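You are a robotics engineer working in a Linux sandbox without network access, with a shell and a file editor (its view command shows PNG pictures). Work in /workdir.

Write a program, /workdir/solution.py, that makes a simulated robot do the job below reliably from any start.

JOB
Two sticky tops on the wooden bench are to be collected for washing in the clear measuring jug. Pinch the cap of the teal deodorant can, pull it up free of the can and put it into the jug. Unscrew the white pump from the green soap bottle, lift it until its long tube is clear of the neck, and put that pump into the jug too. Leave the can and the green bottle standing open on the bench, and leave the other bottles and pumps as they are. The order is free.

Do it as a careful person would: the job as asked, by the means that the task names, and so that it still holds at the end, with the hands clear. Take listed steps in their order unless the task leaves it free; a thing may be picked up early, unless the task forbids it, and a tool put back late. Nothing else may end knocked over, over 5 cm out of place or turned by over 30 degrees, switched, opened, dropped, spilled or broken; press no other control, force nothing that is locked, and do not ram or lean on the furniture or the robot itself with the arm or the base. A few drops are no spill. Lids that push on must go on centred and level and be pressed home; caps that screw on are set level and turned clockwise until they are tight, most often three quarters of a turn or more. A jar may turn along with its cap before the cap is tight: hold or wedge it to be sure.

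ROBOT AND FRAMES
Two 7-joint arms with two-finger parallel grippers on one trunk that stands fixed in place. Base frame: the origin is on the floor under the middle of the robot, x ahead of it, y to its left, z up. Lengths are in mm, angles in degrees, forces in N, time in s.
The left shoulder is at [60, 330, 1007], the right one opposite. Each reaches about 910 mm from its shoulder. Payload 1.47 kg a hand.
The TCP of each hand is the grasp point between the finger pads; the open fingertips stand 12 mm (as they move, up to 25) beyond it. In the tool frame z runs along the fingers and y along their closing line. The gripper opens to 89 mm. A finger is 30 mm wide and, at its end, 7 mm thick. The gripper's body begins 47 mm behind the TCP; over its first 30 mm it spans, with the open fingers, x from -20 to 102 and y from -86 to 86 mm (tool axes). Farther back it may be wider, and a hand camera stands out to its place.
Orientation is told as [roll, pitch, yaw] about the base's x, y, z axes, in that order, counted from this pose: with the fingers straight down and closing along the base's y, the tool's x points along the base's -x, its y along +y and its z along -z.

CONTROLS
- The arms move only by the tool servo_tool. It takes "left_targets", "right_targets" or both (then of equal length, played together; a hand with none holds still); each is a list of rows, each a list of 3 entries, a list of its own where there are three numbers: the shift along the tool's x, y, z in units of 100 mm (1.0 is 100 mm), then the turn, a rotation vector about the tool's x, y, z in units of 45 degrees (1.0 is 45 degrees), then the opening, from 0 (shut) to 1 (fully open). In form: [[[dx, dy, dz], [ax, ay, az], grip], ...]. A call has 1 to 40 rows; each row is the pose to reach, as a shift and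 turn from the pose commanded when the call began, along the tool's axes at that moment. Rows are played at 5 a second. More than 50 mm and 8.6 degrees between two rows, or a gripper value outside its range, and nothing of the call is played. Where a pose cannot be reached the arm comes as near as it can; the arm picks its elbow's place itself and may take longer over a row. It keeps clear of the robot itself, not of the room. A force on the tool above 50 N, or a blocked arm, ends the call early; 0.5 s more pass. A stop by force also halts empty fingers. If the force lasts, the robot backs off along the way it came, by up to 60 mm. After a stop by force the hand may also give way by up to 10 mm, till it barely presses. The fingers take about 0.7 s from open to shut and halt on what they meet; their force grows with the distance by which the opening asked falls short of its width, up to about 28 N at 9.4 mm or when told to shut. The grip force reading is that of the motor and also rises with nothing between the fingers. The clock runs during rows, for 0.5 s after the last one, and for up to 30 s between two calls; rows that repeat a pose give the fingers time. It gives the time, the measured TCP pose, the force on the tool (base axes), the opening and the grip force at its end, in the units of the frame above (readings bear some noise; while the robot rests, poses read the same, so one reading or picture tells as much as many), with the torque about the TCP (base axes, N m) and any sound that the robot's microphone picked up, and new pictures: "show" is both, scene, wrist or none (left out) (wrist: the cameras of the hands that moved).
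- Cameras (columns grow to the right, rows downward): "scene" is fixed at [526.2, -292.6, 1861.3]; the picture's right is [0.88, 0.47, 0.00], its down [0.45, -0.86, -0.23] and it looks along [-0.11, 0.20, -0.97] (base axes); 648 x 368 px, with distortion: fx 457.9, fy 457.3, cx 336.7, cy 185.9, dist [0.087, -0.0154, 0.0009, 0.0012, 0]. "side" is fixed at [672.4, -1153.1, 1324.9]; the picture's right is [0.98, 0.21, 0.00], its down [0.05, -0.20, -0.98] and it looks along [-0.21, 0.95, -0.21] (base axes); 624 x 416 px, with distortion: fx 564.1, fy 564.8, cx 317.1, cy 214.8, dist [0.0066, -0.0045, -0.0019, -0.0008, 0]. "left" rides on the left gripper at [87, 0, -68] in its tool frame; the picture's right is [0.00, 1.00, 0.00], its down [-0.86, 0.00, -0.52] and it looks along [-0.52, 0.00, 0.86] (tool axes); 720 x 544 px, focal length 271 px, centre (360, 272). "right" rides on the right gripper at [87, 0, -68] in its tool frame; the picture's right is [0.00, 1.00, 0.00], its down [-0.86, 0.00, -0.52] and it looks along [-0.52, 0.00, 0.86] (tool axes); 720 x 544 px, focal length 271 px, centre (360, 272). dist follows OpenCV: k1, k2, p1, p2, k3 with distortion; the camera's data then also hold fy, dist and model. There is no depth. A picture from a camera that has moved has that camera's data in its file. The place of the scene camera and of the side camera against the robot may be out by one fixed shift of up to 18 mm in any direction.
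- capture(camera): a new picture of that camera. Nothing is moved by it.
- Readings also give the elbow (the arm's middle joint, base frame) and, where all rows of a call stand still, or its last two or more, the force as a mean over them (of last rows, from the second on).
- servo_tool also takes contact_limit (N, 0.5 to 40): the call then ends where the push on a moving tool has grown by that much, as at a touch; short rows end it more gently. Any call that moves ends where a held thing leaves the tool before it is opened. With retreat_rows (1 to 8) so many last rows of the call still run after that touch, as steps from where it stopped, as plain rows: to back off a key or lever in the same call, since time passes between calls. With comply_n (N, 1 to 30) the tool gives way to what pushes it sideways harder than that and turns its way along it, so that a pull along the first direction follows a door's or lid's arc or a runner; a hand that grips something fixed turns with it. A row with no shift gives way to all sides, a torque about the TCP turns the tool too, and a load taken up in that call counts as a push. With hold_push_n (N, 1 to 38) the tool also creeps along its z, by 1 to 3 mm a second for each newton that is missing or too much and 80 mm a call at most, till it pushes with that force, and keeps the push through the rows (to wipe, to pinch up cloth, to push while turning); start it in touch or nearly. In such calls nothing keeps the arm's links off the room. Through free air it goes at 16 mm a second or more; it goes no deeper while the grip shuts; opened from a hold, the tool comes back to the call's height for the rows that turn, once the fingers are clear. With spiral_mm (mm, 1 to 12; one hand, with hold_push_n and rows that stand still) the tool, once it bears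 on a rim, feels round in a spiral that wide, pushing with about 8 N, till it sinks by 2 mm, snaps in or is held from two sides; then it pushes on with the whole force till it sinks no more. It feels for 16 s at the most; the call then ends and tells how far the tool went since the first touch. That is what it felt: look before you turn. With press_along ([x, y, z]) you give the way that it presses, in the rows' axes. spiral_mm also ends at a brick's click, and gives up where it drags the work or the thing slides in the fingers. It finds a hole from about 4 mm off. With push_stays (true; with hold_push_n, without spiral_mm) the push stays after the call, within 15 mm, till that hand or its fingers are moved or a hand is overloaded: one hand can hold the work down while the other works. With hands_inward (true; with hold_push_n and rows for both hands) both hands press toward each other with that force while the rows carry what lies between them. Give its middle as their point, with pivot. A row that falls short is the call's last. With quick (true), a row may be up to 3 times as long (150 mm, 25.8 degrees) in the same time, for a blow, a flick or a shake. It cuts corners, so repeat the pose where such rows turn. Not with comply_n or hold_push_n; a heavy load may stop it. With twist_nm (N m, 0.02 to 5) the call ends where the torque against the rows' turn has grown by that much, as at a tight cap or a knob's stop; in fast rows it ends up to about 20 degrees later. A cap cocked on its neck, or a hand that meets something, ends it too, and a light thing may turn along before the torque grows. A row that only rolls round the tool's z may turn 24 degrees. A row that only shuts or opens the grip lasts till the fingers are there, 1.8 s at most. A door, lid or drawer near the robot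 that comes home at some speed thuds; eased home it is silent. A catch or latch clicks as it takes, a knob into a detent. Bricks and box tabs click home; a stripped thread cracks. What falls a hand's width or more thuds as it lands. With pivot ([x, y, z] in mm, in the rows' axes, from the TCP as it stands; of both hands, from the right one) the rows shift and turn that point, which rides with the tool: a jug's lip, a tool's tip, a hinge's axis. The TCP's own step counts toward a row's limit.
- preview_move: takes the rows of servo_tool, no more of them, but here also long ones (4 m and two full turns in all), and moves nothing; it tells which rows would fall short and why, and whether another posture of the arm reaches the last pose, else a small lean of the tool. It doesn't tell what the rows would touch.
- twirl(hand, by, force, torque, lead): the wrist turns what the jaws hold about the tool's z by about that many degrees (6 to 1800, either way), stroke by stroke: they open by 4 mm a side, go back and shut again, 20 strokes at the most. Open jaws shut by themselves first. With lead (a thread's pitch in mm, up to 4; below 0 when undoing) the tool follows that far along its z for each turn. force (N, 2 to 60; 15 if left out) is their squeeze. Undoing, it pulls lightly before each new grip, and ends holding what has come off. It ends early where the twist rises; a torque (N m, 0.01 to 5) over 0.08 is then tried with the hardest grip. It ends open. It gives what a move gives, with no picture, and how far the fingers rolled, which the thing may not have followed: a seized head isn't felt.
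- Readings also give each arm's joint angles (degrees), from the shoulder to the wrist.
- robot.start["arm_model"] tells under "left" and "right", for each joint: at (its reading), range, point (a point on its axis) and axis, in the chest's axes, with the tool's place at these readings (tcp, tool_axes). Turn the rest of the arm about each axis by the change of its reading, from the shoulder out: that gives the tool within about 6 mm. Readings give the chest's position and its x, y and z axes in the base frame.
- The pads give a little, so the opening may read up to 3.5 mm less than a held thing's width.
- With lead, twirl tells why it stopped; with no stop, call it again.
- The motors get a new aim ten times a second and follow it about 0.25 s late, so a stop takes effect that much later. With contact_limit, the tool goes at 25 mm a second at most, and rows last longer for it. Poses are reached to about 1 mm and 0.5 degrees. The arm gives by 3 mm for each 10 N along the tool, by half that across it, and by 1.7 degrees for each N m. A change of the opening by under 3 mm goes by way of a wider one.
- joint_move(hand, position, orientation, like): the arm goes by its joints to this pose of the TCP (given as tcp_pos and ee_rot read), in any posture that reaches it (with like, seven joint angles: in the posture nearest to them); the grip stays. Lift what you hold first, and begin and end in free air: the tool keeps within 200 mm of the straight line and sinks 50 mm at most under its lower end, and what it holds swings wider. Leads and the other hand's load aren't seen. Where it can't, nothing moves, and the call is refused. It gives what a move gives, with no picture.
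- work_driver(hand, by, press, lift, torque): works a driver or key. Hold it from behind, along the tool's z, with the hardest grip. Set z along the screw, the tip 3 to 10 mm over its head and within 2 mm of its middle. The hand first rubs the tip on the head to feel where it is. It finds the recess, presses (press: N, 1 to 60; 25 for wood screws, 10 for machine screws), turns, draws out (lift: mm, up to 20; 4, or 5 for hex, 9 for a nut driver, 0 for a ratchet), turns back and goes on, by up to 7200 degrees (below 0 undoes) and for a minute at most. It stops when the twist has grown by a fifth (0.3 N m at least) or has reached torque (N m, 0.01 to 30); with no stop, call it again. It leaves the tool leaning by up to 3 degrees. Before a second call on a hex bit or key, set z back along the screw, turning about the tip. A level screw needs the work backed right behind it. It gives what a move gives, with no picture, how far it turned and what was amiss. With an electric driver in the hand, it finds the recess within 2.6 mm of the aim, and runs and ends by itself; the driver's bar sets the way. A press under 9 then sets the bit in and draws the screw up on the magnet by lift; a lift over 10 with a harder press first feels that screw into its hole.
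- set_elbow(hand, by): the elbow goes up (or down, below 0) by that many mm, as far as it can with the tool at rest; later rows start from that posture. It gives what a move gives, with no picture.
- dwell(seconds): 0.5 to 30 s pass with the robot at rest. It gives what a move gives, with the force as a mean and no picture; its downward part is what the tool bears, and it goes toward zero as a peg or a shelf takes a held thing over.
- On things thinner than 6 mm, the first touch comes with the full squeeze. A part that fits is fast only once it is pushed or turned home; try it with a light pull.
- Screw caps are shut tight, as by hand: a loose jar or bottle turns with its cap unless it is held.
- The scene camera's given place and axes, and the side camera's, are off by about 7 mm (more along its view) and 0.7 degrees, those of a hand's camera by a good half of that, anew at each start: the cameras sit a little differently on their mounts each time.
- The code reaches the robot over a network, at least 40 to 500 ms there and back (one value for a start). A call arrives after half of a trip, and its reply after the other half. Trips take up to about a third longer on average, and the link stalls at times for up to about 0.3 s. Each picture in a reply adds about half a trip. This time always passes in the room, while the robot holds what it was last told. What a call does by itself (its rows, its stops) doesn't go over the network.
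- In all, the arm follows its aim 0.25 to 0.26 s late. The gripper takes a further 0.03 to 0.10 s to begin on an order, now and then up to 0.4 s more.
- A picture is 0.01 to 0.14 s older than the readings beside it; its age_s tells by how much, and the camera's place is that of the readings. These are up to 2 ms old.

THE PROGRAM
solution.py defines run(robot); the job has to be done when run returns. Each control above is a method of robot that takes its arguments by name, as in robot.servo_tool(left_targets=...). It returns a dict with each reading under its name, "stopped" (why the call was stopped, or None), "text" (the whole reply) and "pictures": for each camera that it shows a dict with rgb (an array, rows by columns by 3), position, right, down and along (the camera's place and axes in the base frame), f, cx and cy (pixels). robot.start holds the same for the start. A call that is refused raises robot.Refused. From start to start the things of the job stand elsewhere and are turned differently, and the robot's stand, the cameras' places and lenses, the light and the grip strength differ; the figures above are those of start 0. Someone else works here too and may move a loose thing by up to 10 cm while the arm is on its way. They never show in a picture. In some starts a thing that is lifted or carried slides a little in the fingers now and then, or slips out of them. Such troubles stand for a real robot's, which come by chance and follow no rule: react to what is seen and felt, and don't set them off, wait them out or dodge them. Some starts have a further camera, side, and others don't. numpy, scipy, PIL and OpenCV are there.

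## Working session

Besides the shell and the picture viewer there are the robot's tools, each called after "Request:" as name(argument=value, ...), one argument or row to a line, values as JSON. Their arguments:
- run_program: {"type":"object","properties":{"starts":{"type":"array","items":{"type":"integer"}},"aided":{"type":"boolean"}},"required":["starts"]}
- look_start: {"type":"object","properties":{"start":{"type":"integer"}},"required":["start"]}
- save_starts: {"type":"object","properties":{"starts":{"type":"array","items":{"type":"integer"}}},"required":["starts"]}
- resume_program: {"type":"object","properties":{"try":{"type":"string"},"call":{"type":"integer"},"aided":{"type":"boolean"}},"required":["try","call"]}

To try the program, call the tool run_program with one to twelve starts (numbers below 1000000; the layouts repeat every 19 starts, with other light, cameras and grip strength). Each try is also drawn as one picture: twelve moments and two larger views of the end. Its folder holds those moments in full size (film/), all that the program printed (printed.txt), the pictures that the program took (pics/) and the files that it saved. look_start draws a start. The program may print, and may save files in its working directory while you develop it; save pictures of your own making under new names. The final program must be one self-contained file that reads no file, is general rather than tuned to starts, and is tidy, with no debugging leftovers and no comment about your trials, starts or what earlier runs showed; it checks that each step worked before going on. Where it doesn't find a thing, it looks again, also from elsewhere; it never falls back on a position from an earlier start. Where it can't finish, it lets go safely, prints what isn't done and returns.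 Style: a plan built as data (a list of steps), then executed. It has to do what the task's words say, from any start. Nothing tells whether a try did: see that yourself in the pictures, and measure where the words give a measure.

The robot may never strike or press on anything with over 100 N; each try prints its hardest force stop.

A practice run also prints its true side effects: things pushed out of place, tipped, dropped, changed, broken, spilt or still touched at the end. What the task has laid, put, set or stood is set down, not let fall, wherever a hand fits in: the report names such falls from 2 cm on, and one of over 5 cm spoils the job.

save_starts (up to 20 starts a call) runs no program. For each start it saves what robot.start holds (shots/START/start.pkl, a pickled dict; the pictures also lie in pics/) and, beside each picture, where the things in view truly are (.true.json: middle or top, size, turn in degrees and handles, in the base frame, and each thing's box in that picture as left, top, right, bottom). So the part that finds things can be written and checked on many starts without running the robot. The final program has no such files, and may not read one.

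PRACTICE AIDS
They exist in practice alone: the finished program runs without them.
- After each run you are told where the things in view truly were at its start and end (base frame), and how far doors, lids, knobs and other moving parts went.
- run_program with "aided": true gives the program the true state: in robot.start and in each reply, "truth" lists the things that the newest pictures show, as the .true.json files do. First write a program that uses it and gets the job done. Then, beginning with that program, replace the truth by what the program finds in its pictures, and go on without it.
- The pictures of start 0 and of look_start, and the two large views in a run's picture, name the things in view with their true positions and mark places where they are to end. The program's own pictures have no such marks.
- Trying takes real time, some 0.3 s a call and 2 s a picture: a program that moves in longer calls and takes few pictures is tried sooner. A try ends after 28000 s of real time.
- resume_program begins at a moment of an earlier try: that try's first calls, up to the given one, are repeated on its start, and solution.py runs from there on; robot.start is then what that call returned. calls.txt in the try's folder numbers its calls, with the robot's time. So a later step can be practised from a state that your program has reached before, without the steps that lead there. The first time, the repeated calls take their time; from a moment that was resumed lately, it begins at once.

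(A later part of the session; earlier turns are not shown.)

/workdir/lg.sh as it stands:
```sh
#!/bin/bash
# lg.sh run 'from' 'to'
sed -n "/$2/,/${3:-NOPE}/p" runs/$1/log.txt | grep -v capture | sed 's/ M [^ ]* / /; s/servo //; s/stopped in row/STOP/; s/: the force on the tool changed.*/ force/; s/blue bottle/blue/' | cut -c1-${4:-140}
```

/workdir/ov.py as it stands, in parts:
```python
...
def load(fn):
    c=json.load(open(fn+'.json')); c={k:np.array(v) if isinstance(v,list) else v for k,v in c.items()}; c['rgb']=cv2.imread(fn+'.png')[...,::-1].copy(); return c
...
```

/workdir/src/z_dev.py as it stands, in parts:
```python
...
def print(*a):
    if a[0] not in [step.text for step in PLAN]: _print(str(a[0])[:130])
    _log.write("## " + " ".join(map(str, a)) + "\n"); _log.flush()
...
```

Request:
run_program(
  starts=[0,3,8,12],
  aided=true,
)

```text
start 0: the program ran to its end; ended at 307 s after 167 calls; force stops 0; side effects: none; picture: runs/011_start0/film.png
truly, at the start (base frame, mm): deodorant can middle [655.0, -259.0, 927.0], turned 15.0 degrees; lid middle [655.0, -259.0, 994.0], turned 15.0 degrees; measuring jug middle [412.0, -52.0, 922.0], turned 72.0 degrees; soap bottle middle [500.0, 130.0, 906.0], turned 90.0 degrees; soap pump middle [500.0, 130.0, 915.0], turned 90.0 degrees; soap pump head middle [500.0, 137.0, 990.0], slid to -0.0 (shut 0.0, open 12.0)
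truly, at the end (base frame, mm): deodorant can middle [654.0, -258.0, 927.0], turned 15.0 degrees; lid middle [418.0, -79.0, 878.0], turned 81.0 degrees; measuring jug middle [412.0, -52.0, 922.0], turned 72.0 degrees; soap bottle middle [502.0, 132.0, 906.0], turned 94.0 degrees; soap pump middle [394.0, -67.0, 898.0], turned 133.0 degrees
truly, parts that move: soap pump head slides from 0 (shut) to 12 (open) mm: -0 at the start, -0 to -0 on the way, -0 at the end; second drawer chest drawer slides from 0 (shut) to 575 (open) mm: 0 at the start, 0 to 0 on the way, 0 at the end; pump sleeve turns from 0 (shut) to 360 (open) degrees: -0 at the start, -0.1 to 0.5 on the way, 0.5 at the end
Setback: the left hand has lost what it carried.
Setback: the left hand has lost what it carried.
Done: the cap is in the jug.
Done: the pump is in the jug.

start 3: the program ran to its end; ended at 291 s after 168 calls; force stops 0; side effects: none; picture: runs/011_start3/film.png
truly, at the start (base frame, mm): deodorant can middle [696.0, -231.0, 927.0], turned -125.0 degrees; lid middle [696.0, -231.0, 994.0], turned -125.0 degrees; measuring jug middle [502.0, 32.0, 922.0], turned 64.0 degrees; soap bottle middle [500.0, 180.0, 906.0], turned 90.0 degrees; soap pump middle [500.0, 180.0, 915.0], turned 90.0 degrees; soap pump head middle [500.0, 187.0, 990.0], slid to -0.0 (shut 0.0, open 12.0); soap bottle middle [670.0, 80.0, 906.0], turned -90.0 degrees
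truly, at the end (base frame, mm): deodorant can middle [695.0, -230.0, 927.0], turned -125.0 degrees; lid middle [552.0, -64.0, 871.0], turned -157.0 degrees; measuring jug middle [502.0, 32.0, 922.0], turned 64.0 degrees; soap bottle middle [501.0, 179.0, 906.0], turned 90.0 degrees; soap pump middle [498.0, 27.0, 898.0], turned 169.0 degrees
truly, parts that move: soap pump head slides from 0 (shut) to 12 (open) mm: -0 at the start, -0 to -0 on the way, -0 at the end; pump sleeve turns from 0 (shut) to 360 (open) degrees: -0 at the start, -0.4 to 0.4 on the way, 0.4 at the end
Setback: the left hand has lost what it carried.
Setback: there is no room to pick up the cap.
Setback: there is no room to pick up the cap.
Setback: there is no room to pick up the cap.
Setback: there is no room to pick up the cap.
Setback: there is no room to pick up the cap.
Setback: the left hand has lost what it carried.
Not done: the cap is not seen.
Done: the pump is in the jug.

start 8: the program ran to its end; ended at 258 s after 164 calls; force stops 0; side effects: none; picture: runs/011_start8/film.png
truly, at the start (base frame, mm): deodorant can middle [721.0, -203.0, 927.0], turned 84.0 degrees; lid middle [721.0, -203.0, 994.0], turned 84.0 degrees; measuring jug middle [546.0, -143.0, 922.0], turned 93.0 degrees; soap bottle middle [500.0, 180.0, 906.0], turned 90.0 degrees; soap pump middle [500.0, 180.0, 915.0], turned 90.0 degrees; soap pump head middle [500.0, 187.0, 990.0], slid to -0.0 (shut 0.0, open 12.0)
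truly, at the end (base frame, mm): deodorant can middle [720.0, -203.0, 927.0], turned 85.0 degrees; lid middle [641.0, -46.0, 874.0], turned 143.0 degrees; measuring jug middle [530.0, -74.0, 922.0], turned 95.0 degrees; soap bottle middle [501.0, 177.0, 906.0], turned 88.0 degrees; soap pump middle [516.0, -94.0, 898.0], turned 152.0 degrees
truly, parts that move: soap pump head slides from 0 (shut) to 12 (open) mm: -0 at the start, -0 to -0 on the way, -0 at the end; pump sleeve turns from 0 (shut) to 360 (open) degrees: -0 at the start, -5.6 to -0 on the way, -5.5 at the end; pump sleeve turns from 0 (shut) to 360 (open) degrees: 0 at the start, 0 to 0 on the way, 0 at the end; pump sleeve turns from 0 (shut) to 360 (open) degrees: -0 at the start, -0 to -0 on the way, -0 at the end; pump sleeve turns from 0 (shut) to 360 (open) degrees: 0 at the start, 0 to 0 on the way, 0 at the end; pump sleeve turns from 0 (shut) to 360 (open) degrees: -1.5 at the start, -1.5 to -1.5 on the way, -1.5 at the end; pump sleeve turns from 0 (shut) to 360 (open) degrees: -1.6 at the start, -1.6 to -1.6 on the way, -1.6 at the end
Setback: the left hand has lost what it carried.
Setback: the place is out of reach.
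Setback: the place is out of reach.
Setback: the place is out of reach.
Setback: the place is out of reach.
Setback: the place is out of reach.
Setback: the left hand has lost what it carried.
Not done: the cap is not seen.
Done: the pump is in the jug.

start 12: the program ran to its end; ended at 379 s after 206 calls; force stops 0; side effects: deodorant can/cap on the floor; picture: runs/011_start12/film.png
truly, at the start (base frame, mm): deodorant can middle [479.0, -315.0, 927.0], turned 106.0 degrees; lid middle [479.0, -315.0, 994.0], turned 106.0 degrees; measuring jug middle [487.0, 58.0, 922.0], turned -120.0 degrees; soap bottle middle [500.0, 230.0, 906.0], turned 90.0 degrees; soap pump middle [500.0, 230.0, 915.0], turned 90.0 degrees; soap pump head middle [500.0, 237.0, 990.0], slid to -0.0 (shut 0.0, open 12.0)
truly, at the end (base frame, mm): deodorant can middle [477.0, -315.0, 927.0], turned 107.0 degrees; lid middle [293.0, 11.0, 24.0], turned -87.0 degrees; measuring jug middle [486.0, 58.0, 922.0], turned -119.0 degrees; soap bottle middle [501.0, 229.0, 906.0], turned 88.0 degrees; soap pump middle [485.0, 62.0, 898.0], turned 4.0 degrees; bottle cap middle [760.0, 410.0, 1048.0], turned -100.0 degrees
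truly, parts that move: soap pump head slides from 0 (shut) to 12 (open) mm: -0 at the start, -0 to -0 on the way, -0 at the end; second drawer chest drawer slides from 0 (shut) to 575 (open) mm: 0 at the start, 0 to 0 on the way, 0 at the end; pump sleeve turns from 0 (shut) to 360 (open) degrees: -0 at the start, -3.8 to -0 on the way, -3.8 at the end; pump sleeve turns from 0 (shut) to 360 (open) degrees: 0 at the start, 0 to 0 on the way, 0 at the end; pump sleeve turns from 0 (shut) to 360 (open) degrees: -0 at the start, -0 to -0 on the way, -0 at the end; pump sleeve turns from 0 (shut) to 360 (open) degrees: 0 at the start, 0 to 0 on the way, 0 at the end; pump sleeve turns from 0 (shut) to 360 (open) degrees: 0 at the start, 0 to 0 on the way, 0 at the end; pump sleeve turns from 0 (shut) to 360 (open) degrees: -0.4 at the start, -0.4 to -0.4 on the way, -0.4 at the end
Setback: the left hand has lost what it carried.
Setback: can't find the cap.
Setback: can't find the cap.
Setback: can't find the cap.
Setback: can't find the cap.
Setback: can't find the cap.
Setback: the left hand has lost what it carried.
Setback: the left hand was stopped on its way (fell short).
Not done: the cap is not seen.
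Done: the pump is in the jug.
```

```bash
cd /workdir && for s in 0 3 8 12; do echo "== $s"; grep -E 'FAULT|PATCH|LAST|Setback|TRUE (lid|measuring)' runs/011_start$s/log.txt | cut -c1-90 | sed 's/^ *//' | awk '/TRUE lid/{l=$0; next} {if(l){print l; l=""} print}' | awk '!seen[$0]++' | head -32 | paste -sd'|' | sed 's/PATCH //g'; done
```

```text
== 0
TRUE lid 655,-259,994 yaw 15.0 tilt 0|TRUE measuring jug 407,-66,922 yaw 72.0 tilt 0|TRUE lid 640,-226,1088 yaw 15.0 tilt 0|teal n373 0.00 at 393,-98|TRUE lid 568,-175,1081 yaw 21.0 tilt 13|## FAULT: fingers opened|TRUE lid 541,90,874 yaw 79.0 tilt 90|## Setback: the left hand has lost what it carried.|teal n373 0.00 at 393,-99|teal n294 0.00 at 655,-257|teal n13981 0.71 at 550,91|teal n1089 1.00 at 540,88|teal n1089 0.94 at 543,88|TRUE lid 541,72,1124 yaw 88.0 tilt 91|teal n373 0.00 at 396,-80|TRUE lid 409,-63,954 yaw 87.0 tilt 92|LAST jug 1,16|TRUE lid 417,-79,878 yaw 83.0 tilt 90|teal n373 0.50 at 423,-76|teal n13982 0.13 at 708,-217|teal n373 0.20 at 421,-67|white n6341 0.07 at 409,-54|white n294 0.01 at 504,141|white n13982 0.80 at 640,278|white n1089 0.95 at 642,274|white n1089 0.70 at 643,276|teal n373 0.20 at 421,-68|LAST jug -0,0|white n6341 0.48 at 409,-86|white n294 0.00 at 505,135|white n13979 0.28 at 429,-6
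== 3
TRUE lid 696,-231,994 yaw -125.0 tilt 0|TRUE measuring jug 496,19,922 yaw 64.0 tilt 0|TRUE lid 920,10,1378 yaw -98.0 tilt 0|teal n373 0.00 at 485,-5|TRUE lid 625,-132,1081 yaw -121.0 tilt 15|## FAULT: fingers opened|TRUE lid 552,-64,871 yaw -157.0 tilt 180|## Setback: the left hand has lost what it carried.|teal n373 0.00 at 479,-8|teal n294 0.00 at 695,-230|teal n13986 0.53 at 554,-55|teal n1089 1.00 at 545,-69|## Setback: there is no room to pick up the cap.|teal n294 0.00 at 696,-230|teal n13989 0.53 at 554,-56|teal n294 0.00 at 697,-229|teal n13987 0.53 at 554,-56|teal n13987 0.53 at 554,-55|teal n1089 1.00 at 545,-68|teal n374 0.00 at 476,48|white n6341 0.08 at 514,-1|white n294 0.01 at 508,174|white n13988 0.66 at 402,363|white n1089 0.90 at 398,364|white n1089 0.58 at 391,360|teal n374 0.00 at 485,-4|LAST jug 1,6|white n6358 0.51 at 501,11|white n13982 0.30 at 541,116
== 8
TRUE lid 721,-203,994 yaw 84.0 tilt 0|TRUE measuring jug 547,-158,922 yaw 93.0 tilt 0|TRUE lid 707,-171,1089 yaw 85.0 tilt 0|teal n373 0.00 at 532,-190|TRUE lid 656,-169,1076 yaw 76.0 tilt 11|## FAULT: fingers opened|TRUE lid 641,-46,874 yaw 143.0 tilt 90|TRUE measuring jug 531,-89,922 yaw 95.0 tilt 0|## Setback: the left hand has lost what it carried.|teal n373 0.00 at 515,-121|teal n294 0.00 at 721,-197|teal n13982 0.91 at 642,-51|## Setback: the place is out of reach.|teal n13988 0.91 at 641,-51|teal n374 0.00 at 527,-124|teal n13984 0.91 at 642,-51|teal n374 0.00 at 527,-125|teal n13982 0.91 at 641,-52|teal n13983 0.91 at 641,-51|white n6358 0.06 at 504,-66|white n294 0.01 at 508,165|white n13985 0.79 at 390,252|white n1089 0.89 at 389,254|white n1089 0.84 at 394,253|teal n373 0.00 at 514,-122|LAST jug -1,-2|white n6341 0.42 at 527,-118|white n13983 0.25 at 565,-38
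== 12
TRUE lid 479,-315,994 yaw 106.0 tilt 0|TRUE measuring jug 494,71,922 yaw -120.0 tilt 0|TRUE lid 471,-286,1096 yaw 107.0 tilt 0|teal n373 0.00 at 475,39|TRUE lid 475,-180,1088 yaw 103.0 tilt 10|## FAULT: fingers opened|TRUE lid 293,11,24 yaw -87.0 tilt 90|## Setback: the left hand has lost what it carried.|teal n373 0.00 at 482,34|teal n294 0.00 at 476,-312|teal n13980 0.18 at 300,-360|teal n374 0.00 at 484,38|teal n294 0.00 at 476,-310|teal n13982 0.10 at 529,-444|teal n373 0.00 at 480,34|teal n13982 0.14 at 472,-532|## Setback: can't find the cap.|teal n374 0.00 at 482,35|teal n13978 0.17 at 301,-364|teal n373 0.00 at 484,37|teal n294 0.00 at 476,-311|teal n13985 0.10 at 528,-439|teal n374 0.00 at 480,35|teal n13989 0.14 at 472,-533|teal n373 0.00 at 482,35|teal n13981 0.20 at 300,-366|teal n294 0.00 at 477,-311|teal n13985 0.10 at 530,-444|teal n373 0.00 at 480,36|teal n13990 0.12 at 474,-532|teal n13982 0.19 at 300,-360|teal n13983 0.10 at 530,-445
```

View /workdir/runs/011_start8/film.png

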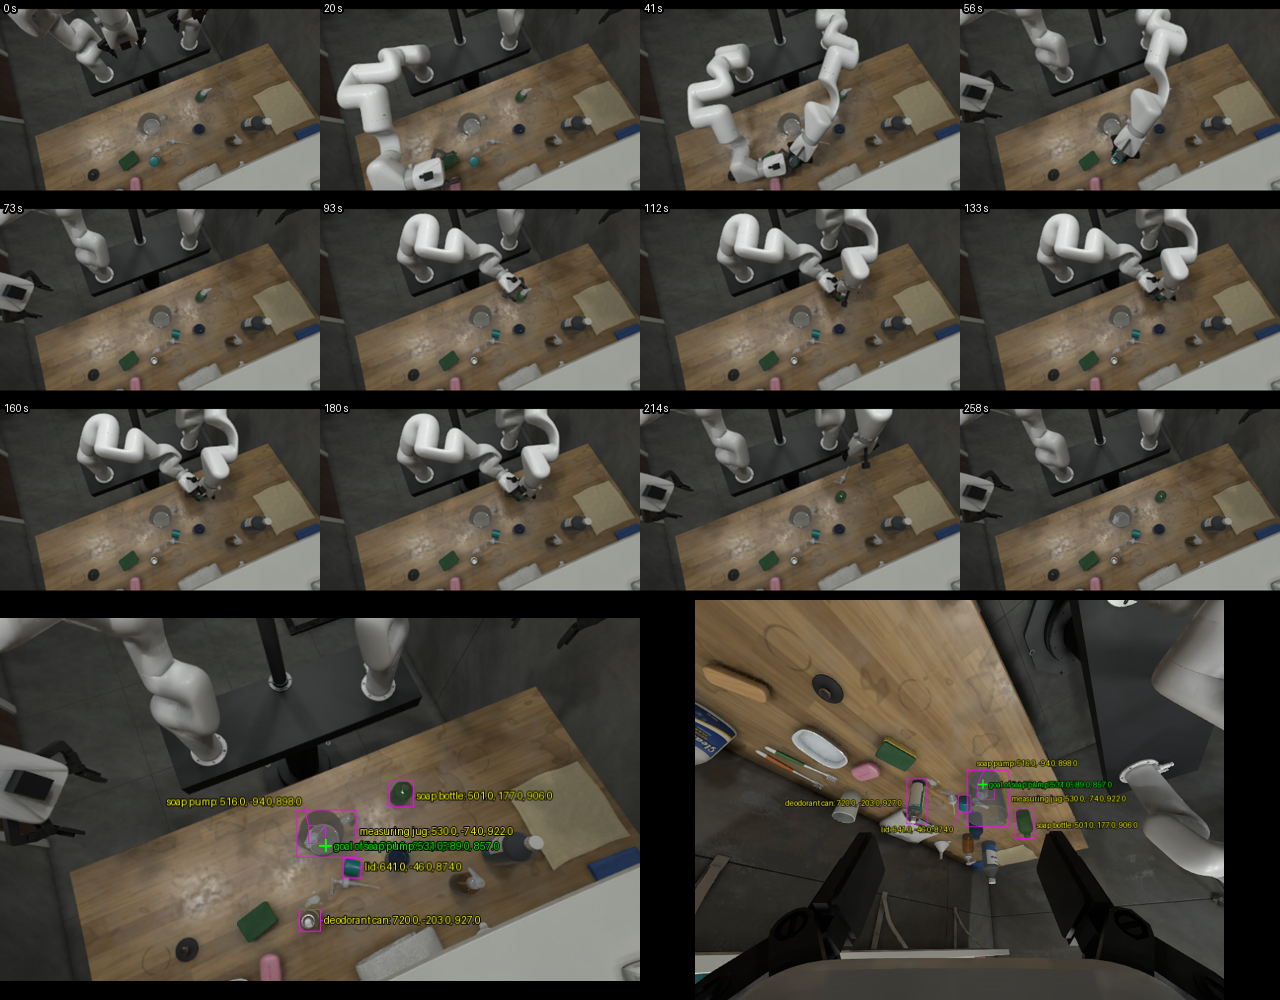

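```bash
cd /workdir && ./lg.sh 011_start8 '## put the cap' '## pick up the fallen cap' 150 | head -24; echo; grep -B8 -A3 'fell short' runs/011_start12/log.txt | grep -v capture | cut -c1-150 | sed 's/ M [^ ]* / /'; ./lg.sh 011_start0 '## put the pump' '' 150 | tail -28
```

```text
## put the cap into the jug
      SEEN bottle 495.6,176.0 102; jug 544.2,-160.4 93; blue 672.8,85.5 -180
      PATCH teal n373 0.00 at 532,-190
32 t58 l p 652.1,-160.3,1089.8 r -3,38,110 F 0.1,-0.3,0.9 w 47.1 q 25,39,18,58,8,51,-36 | 1,0,2 w 88.5 
      TRUE lid 656,-169,1076 yaw 76.0 tilt 11
## FAULT: fingers opened
33 t60 l p 651.7,-160.5,1088.1 r -3,38,110 F -0.5,0.2,0.3 w 72.6 q 25,39,18,58,8,51,-36 | 0,-0,-0 w 88.5 ['heard: thud']
      TRUE lid 641,-46,874 yaw 143.0 tilt 90
34 t62 dwell r p 370.3,-460.4,1270.3 r -0,-22,55 F 0.0,0.0,-0.2 w 88.5 q -40,-17,-0,86,24,112,93 | -0,1,0 w 72.6 
35 t64 l p 651.7,-160.5,1088.1 r -3,38,110 F 0.3,0.5,-0.2 w 0.0 q 25,39,18,58,8,51,-36 | -0,-0,1 w 88.5 
36 t66 l p 541.6,-160.7,1059.5 r -0,14,90 F -0.3,-0.9,0.1 w 0.0 q 34,42,18,45,-3,84,-44 | 0,-1,-0 w 88.5 
      TRUE measuring jug 531,-89,922 yaw 95.0 tilt 0
## Setback: the left hand has lost what it carried.
37 t68 l p 543.0,-160.8,1059.3 r -0,14,90 F 0.7,0.6,-0.3 w 69.9 q 34,43,18,44,-3,84,-44 | 0,0,0 w 88.5 
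38 t70 l p 542.0,-161.1,1084.8 r -0,14,90 F 0.1,-0.1,0.7 w 69.9 q 37,50,17,27,-4,94,-44 | -1,0,-0 w 88.5 
39 t74 joint l p 369.7,460.2,1270.3 r 0,-22,-55 F 0.2,-0.6,0.0 w 69.9 q -37,-18,-2,87,23,111,94 | -0,0,-0 w 88.5 
40 t75 l p 369.8,459.9,1270.6 r 0,-22,-55 F -0.8,0.5,0.4 w 88.9 q -37,-18,-2,87,23,111,94 | 0,1,-0 w 88.5 
## look where the cap has gone
      SEEN bottle 504.1,172.6 102; jug 527.8,-91.8 99; blue 681.8,66.5 -180
      PATCH teal n373 0.00 at 515,-121
      PATCH teal n294 0.00 at 721,-197
      PATCH teal n13982 0.91 at 642,-51
## pick up the fallen cap

      TRUE soap pump 488,55,966 yaw 21.0 tilt 24
197 t366 servo l p 488.8,60.9,985.8 r 0,-44,90 F 0.0,-0.7,-0.8 w 31.8 q 32,34,23,74,-39,111,-37 | -0,-0,-0 w 89.0 
      TRUE soap pump 488,55,938 yaw 21.0 tilt 24
      LAST jug -0,-1
199 t368 servo l p 488.8,60.8,986.1 r 0,-44,90 F 0.7,0.1,-0.5 w 41.1 q 32,34,23,74,-39,111,-37 | 1,1,0 w 89.0 
      TRUE soap pump 485,62,899 yaw 4.0 tilt 41
200 t370 servo l p 487.7,28.9,1105.9 r 0,-44,90 F -1.1,-0.5,0.2 w 41.7 q 49,54,12,20,-49,138,-59 | 0,-0,0 w 89.0 
## Setback: the left hand was stopped on its way (fell short).
201 t374 joint l p 369.9,460.1,1269.7 r 0,-22,-55 F 0.2,0.0,-0.5 w 41.7 q -38,-18,-2,87,23,111,94 | -1,1,0 w 89.0 
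202 t376 servo l p 370.1,460.0,1269.8 r 0,-22,-55 F -0.4,-0.1,-0.2 w 88.7 q -38,-18,-2,87,23,111,94 | -0,0,-0 w 89.0 
## look where the pump has gone
149 t274 l p 639.1,269.3,879.7 r 0,35,-108 F -0.5,0.9,-0.1 w 61.8 q 37,29,-24,101,-30,55,106 | -1,-0,0 w 88.5 
150 t276 l p 639.0,269.1,879.7 r 0,35,-108 F 0.6,-0.6,0.2 w 31.2 q 37,29,-24,101,-30,55,106 | 0,-1,0 w 88.5 
151 t279 l p 631.0,246.3,1135.5 r 0,35,-108 F 0.0,-1.4,0.3 w 31.2 q 39,22,-23,70,-26,90,90 | -0,0,1 w 88.5 
      TRUE soap pump 646,293,1122 yaw 163.0 tilt 88
## put the pump into the jug
      SEEN bottle 503.8,146.3 -123; jug 406.3,-68.8 -105; blue 673.7,37.0 -180
      PATCH teal n373 0.20 at 421,-68
154 t286 l p 439.9,-87.3,1118.2 r -26,-37,-81 F 0.2,-0.3,-0.4 w 31.2 q 36,12,-6,88,46,83,113 | -1,1,-0 w 88.5 
      TRUE soap pump 422,-86,1070 yaw -173.0 tilt 24
      SEEN bottle 508.0,164.0 -117; jug 406.3,-69.5 -105; blue 675.0,38.3 -180
157 t293 l p 402.2,-76.0,1028.2 r -26,-37,-81 F -0.4,0.1,-1.2 w 31.2 q 38,6,-5,109,48,71,104 | 0,0,-0 w 88.5 
      TRUE soap pump 385,-74,980 yaw -173.0 tilt 24
158 t297 l p 400.9,-76.6,1000.4 r -26,-37,-81 F -0.7,0.5,-0.5 w 31.2 q 38,7,-4,111,49,68,102 | 0,-0,1 w 88.5 
      TRUE soap pump 383,-75,953 yaw -173.0 tilt 24
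      LAST jug -0,0
160 t299 l p 401.2,-76.4,1000.7 r -26,-37,-81 F 0.7,0.3,0.1 w 41.2 q 38,7,-4,111,49,68,102 | 0,-0,0 w 88.5 
      TRUE soap pump 380,-79,918 yaw 155.0 tilt 31
161 t301 l p 417.9,-49.2,1136.1 r -26,-37,-81 F 0.1,-0.7,0.5 w 41.2 q 34,4,-6,94,44,85,113 | 0,0,0 w 88.5 
      TRUE soap pump 394,-67,898 yaw 133.0 tilt 37
162 t303 joint l p 369.9,460.0,1270.3 r -0,-22,-55 F 0.1,0.3,0.9 w 41.2 q -39,-18,-1,86,23,112,93 | 0,0,-0 w 88.5 
163 t305 l p 369.9,459.8,1270.3 r -0,-22,-55 F -0.3,0.4,-0.5 w 89.1 q -39,-17,-1,86,23,112,93 | -1,-0,0 w 88.5 
## see that the pump is in the jug
      SEEN bottle 501.6,136.9 123; jug 406.3,-69.3 -105; blue 669.3,31.2 -180
      PATCH white n6341 0.48 at 409,-86
      PATCH white n294 0.00 at 505,135
      PATCH white n13979 0.28 at 429,-6
## Done: the cap is in the jug.
## Done: the pump is in the jug.
```

```bash
cd /workdir && grep -E 'SEEN|^##' runs/011_start0/log.txt | sed -E 's/.*(jug [-0-9., ]+).*/\1/' | cut -c1-30 | paste -sd'|'; for r in runs/01[01]_*; do st=${r##*start}; python3 - $r $st <<'E'
import sys,re,json
T={}
i=int(sys.argv[2])%19
for c in('scene','left','right'):
    for o in json.load(open(f'shots/{i}/pics/000_{c}.true.json'))['things']: T.setdefault(o['name'],o)
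y=T['measuring jug']['yaw']
e=[(float(m[1])-y+180)%360-180 for m in re.finditer(r'jug \S+ (-?\d+)',''.join(l for l in open(sys.argv[1]+'/log.txt') if 'SEEN' in l))]
print(sys.argv[1][5:],' '.join(f'{a:.0f}' for a in e))
E
done
```

```text
jug 402.9,-61.9 69|## find the can and the jug|jug 405.8,-69.6 69|## make room to hold the can|## hold the can|jug 408.7,-51.2 69|jug 408.7,-51.4 72|jug 408.7,-51.5 75|jug 408.7,-51.6 75|## pinch the cap|## pull the cap up off the can|## leave the can standing|## put the cap into the jug|jug 405.9,-68.6 75|## FAULT: fingers opened|## Setback: the left hand has |## look where the cap has gone|jug 406.0,-69.8 72|## pick up the fallen cap|## put the cap into the jug|jug 408.9,-50.0 -42|jug 408.2,-66.3 69|## see that the cap is in the |jug 406.1,-69.7 69|## find the green bottle and t|jug 406.2,-69.5 69|## make room to hold the bottl|## hold the bottle|jug 409.1,-51.1 69|      SEEN bottle 503.9,130.7 |jug 408.4,-47.0 -105|jug 408.4,-51.3 -105|## grip the collar of the pump|## unscrew the pump and lift i|## leave the bottle standing|## put the pump into the jug|jug 406.3,-69.0 -105|## FAULT: fingers opened|## Setback: the left hand has |## look where the pump has gon|jug 406.3,-69.5 -105|## pick up the fallen pump|## put the pump into the jug|jug 406.3,-68.8 -105|jug 406.3,-69.5 -105|## see that the pump is in the|jug 406.3,-69.3 -105|## Done: the cap is in the jug|## Done: the pump is in the ju
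010_start100 2 -4 -1 -1 -1 -1 -1 -1 -4 -4 -4 -4 -4 -4 -4 -4 -4
010_start101 0 0 0 -3 -3 -3 -3 -3 -3 0 -3 -3 -3 -3 -3 -3 -3
010_start102 2 -1 -1 -1 -1 -1 -1 -1 -1 -1 -1 -1 -1 -1 -1 -1 -1
010_start103 0 0 0 0 0 0 0 0 0 0 0 0 0 0 0 0 0
010_start104 0 3 3 0 0 0 3 3 3 3 3 3 3 3 3 3
010_start105 2 -4 -1 -1 -1 -1 -1 -1 -1 -1 -1 -1 -1 -1 -1 -1 -1
010_start106 -1 -1 -1 -1 2 2 -1 -1 -1 2 2 2 2 2 2 2 2
010_start107 3 3 3 0 0 0 0 0 0 0 0 0 0 0 0 0 0
010_start108 -1 -1 -1 -1 -1 -1 -1 -1 -1 -1 -1 -1 -1 -1 -1 -1
010_start109 2 -1 -1 -1 -1 -1 -1 -1 -1 -1 -1 -1 -1 -1 -1 -1
010_start110 0 0 0 0 0 0 0 0 0 0 0 0 0 0 0 0 0
010_start111 1 1 4 4 4 4 4 1 1 1 1 1 1 1 1 1
011_start0 -3 -3 -3 0 3 3 3 0 -114 -3 -3 -3 -3 -177 -177 -177 -177 -177 -177 -177
011_start12 0 3 0 0 0 0 0 0 0 0 0 0 0 0 0 0 0 0 0 0 0 0 0 0 0 0 0 0 3 0 0 3
011_start3 -1 -1 -1 -1 -1 -1 -1 -1 -1 -1 -1 -1 -1 -1 -1 -1 -1 -1 -1 -1 -1 -1
011_start8 0 0 0 0 0 0 0 6 6 6 6 6 6 6 6 6 6 6 6 6 6 6
```

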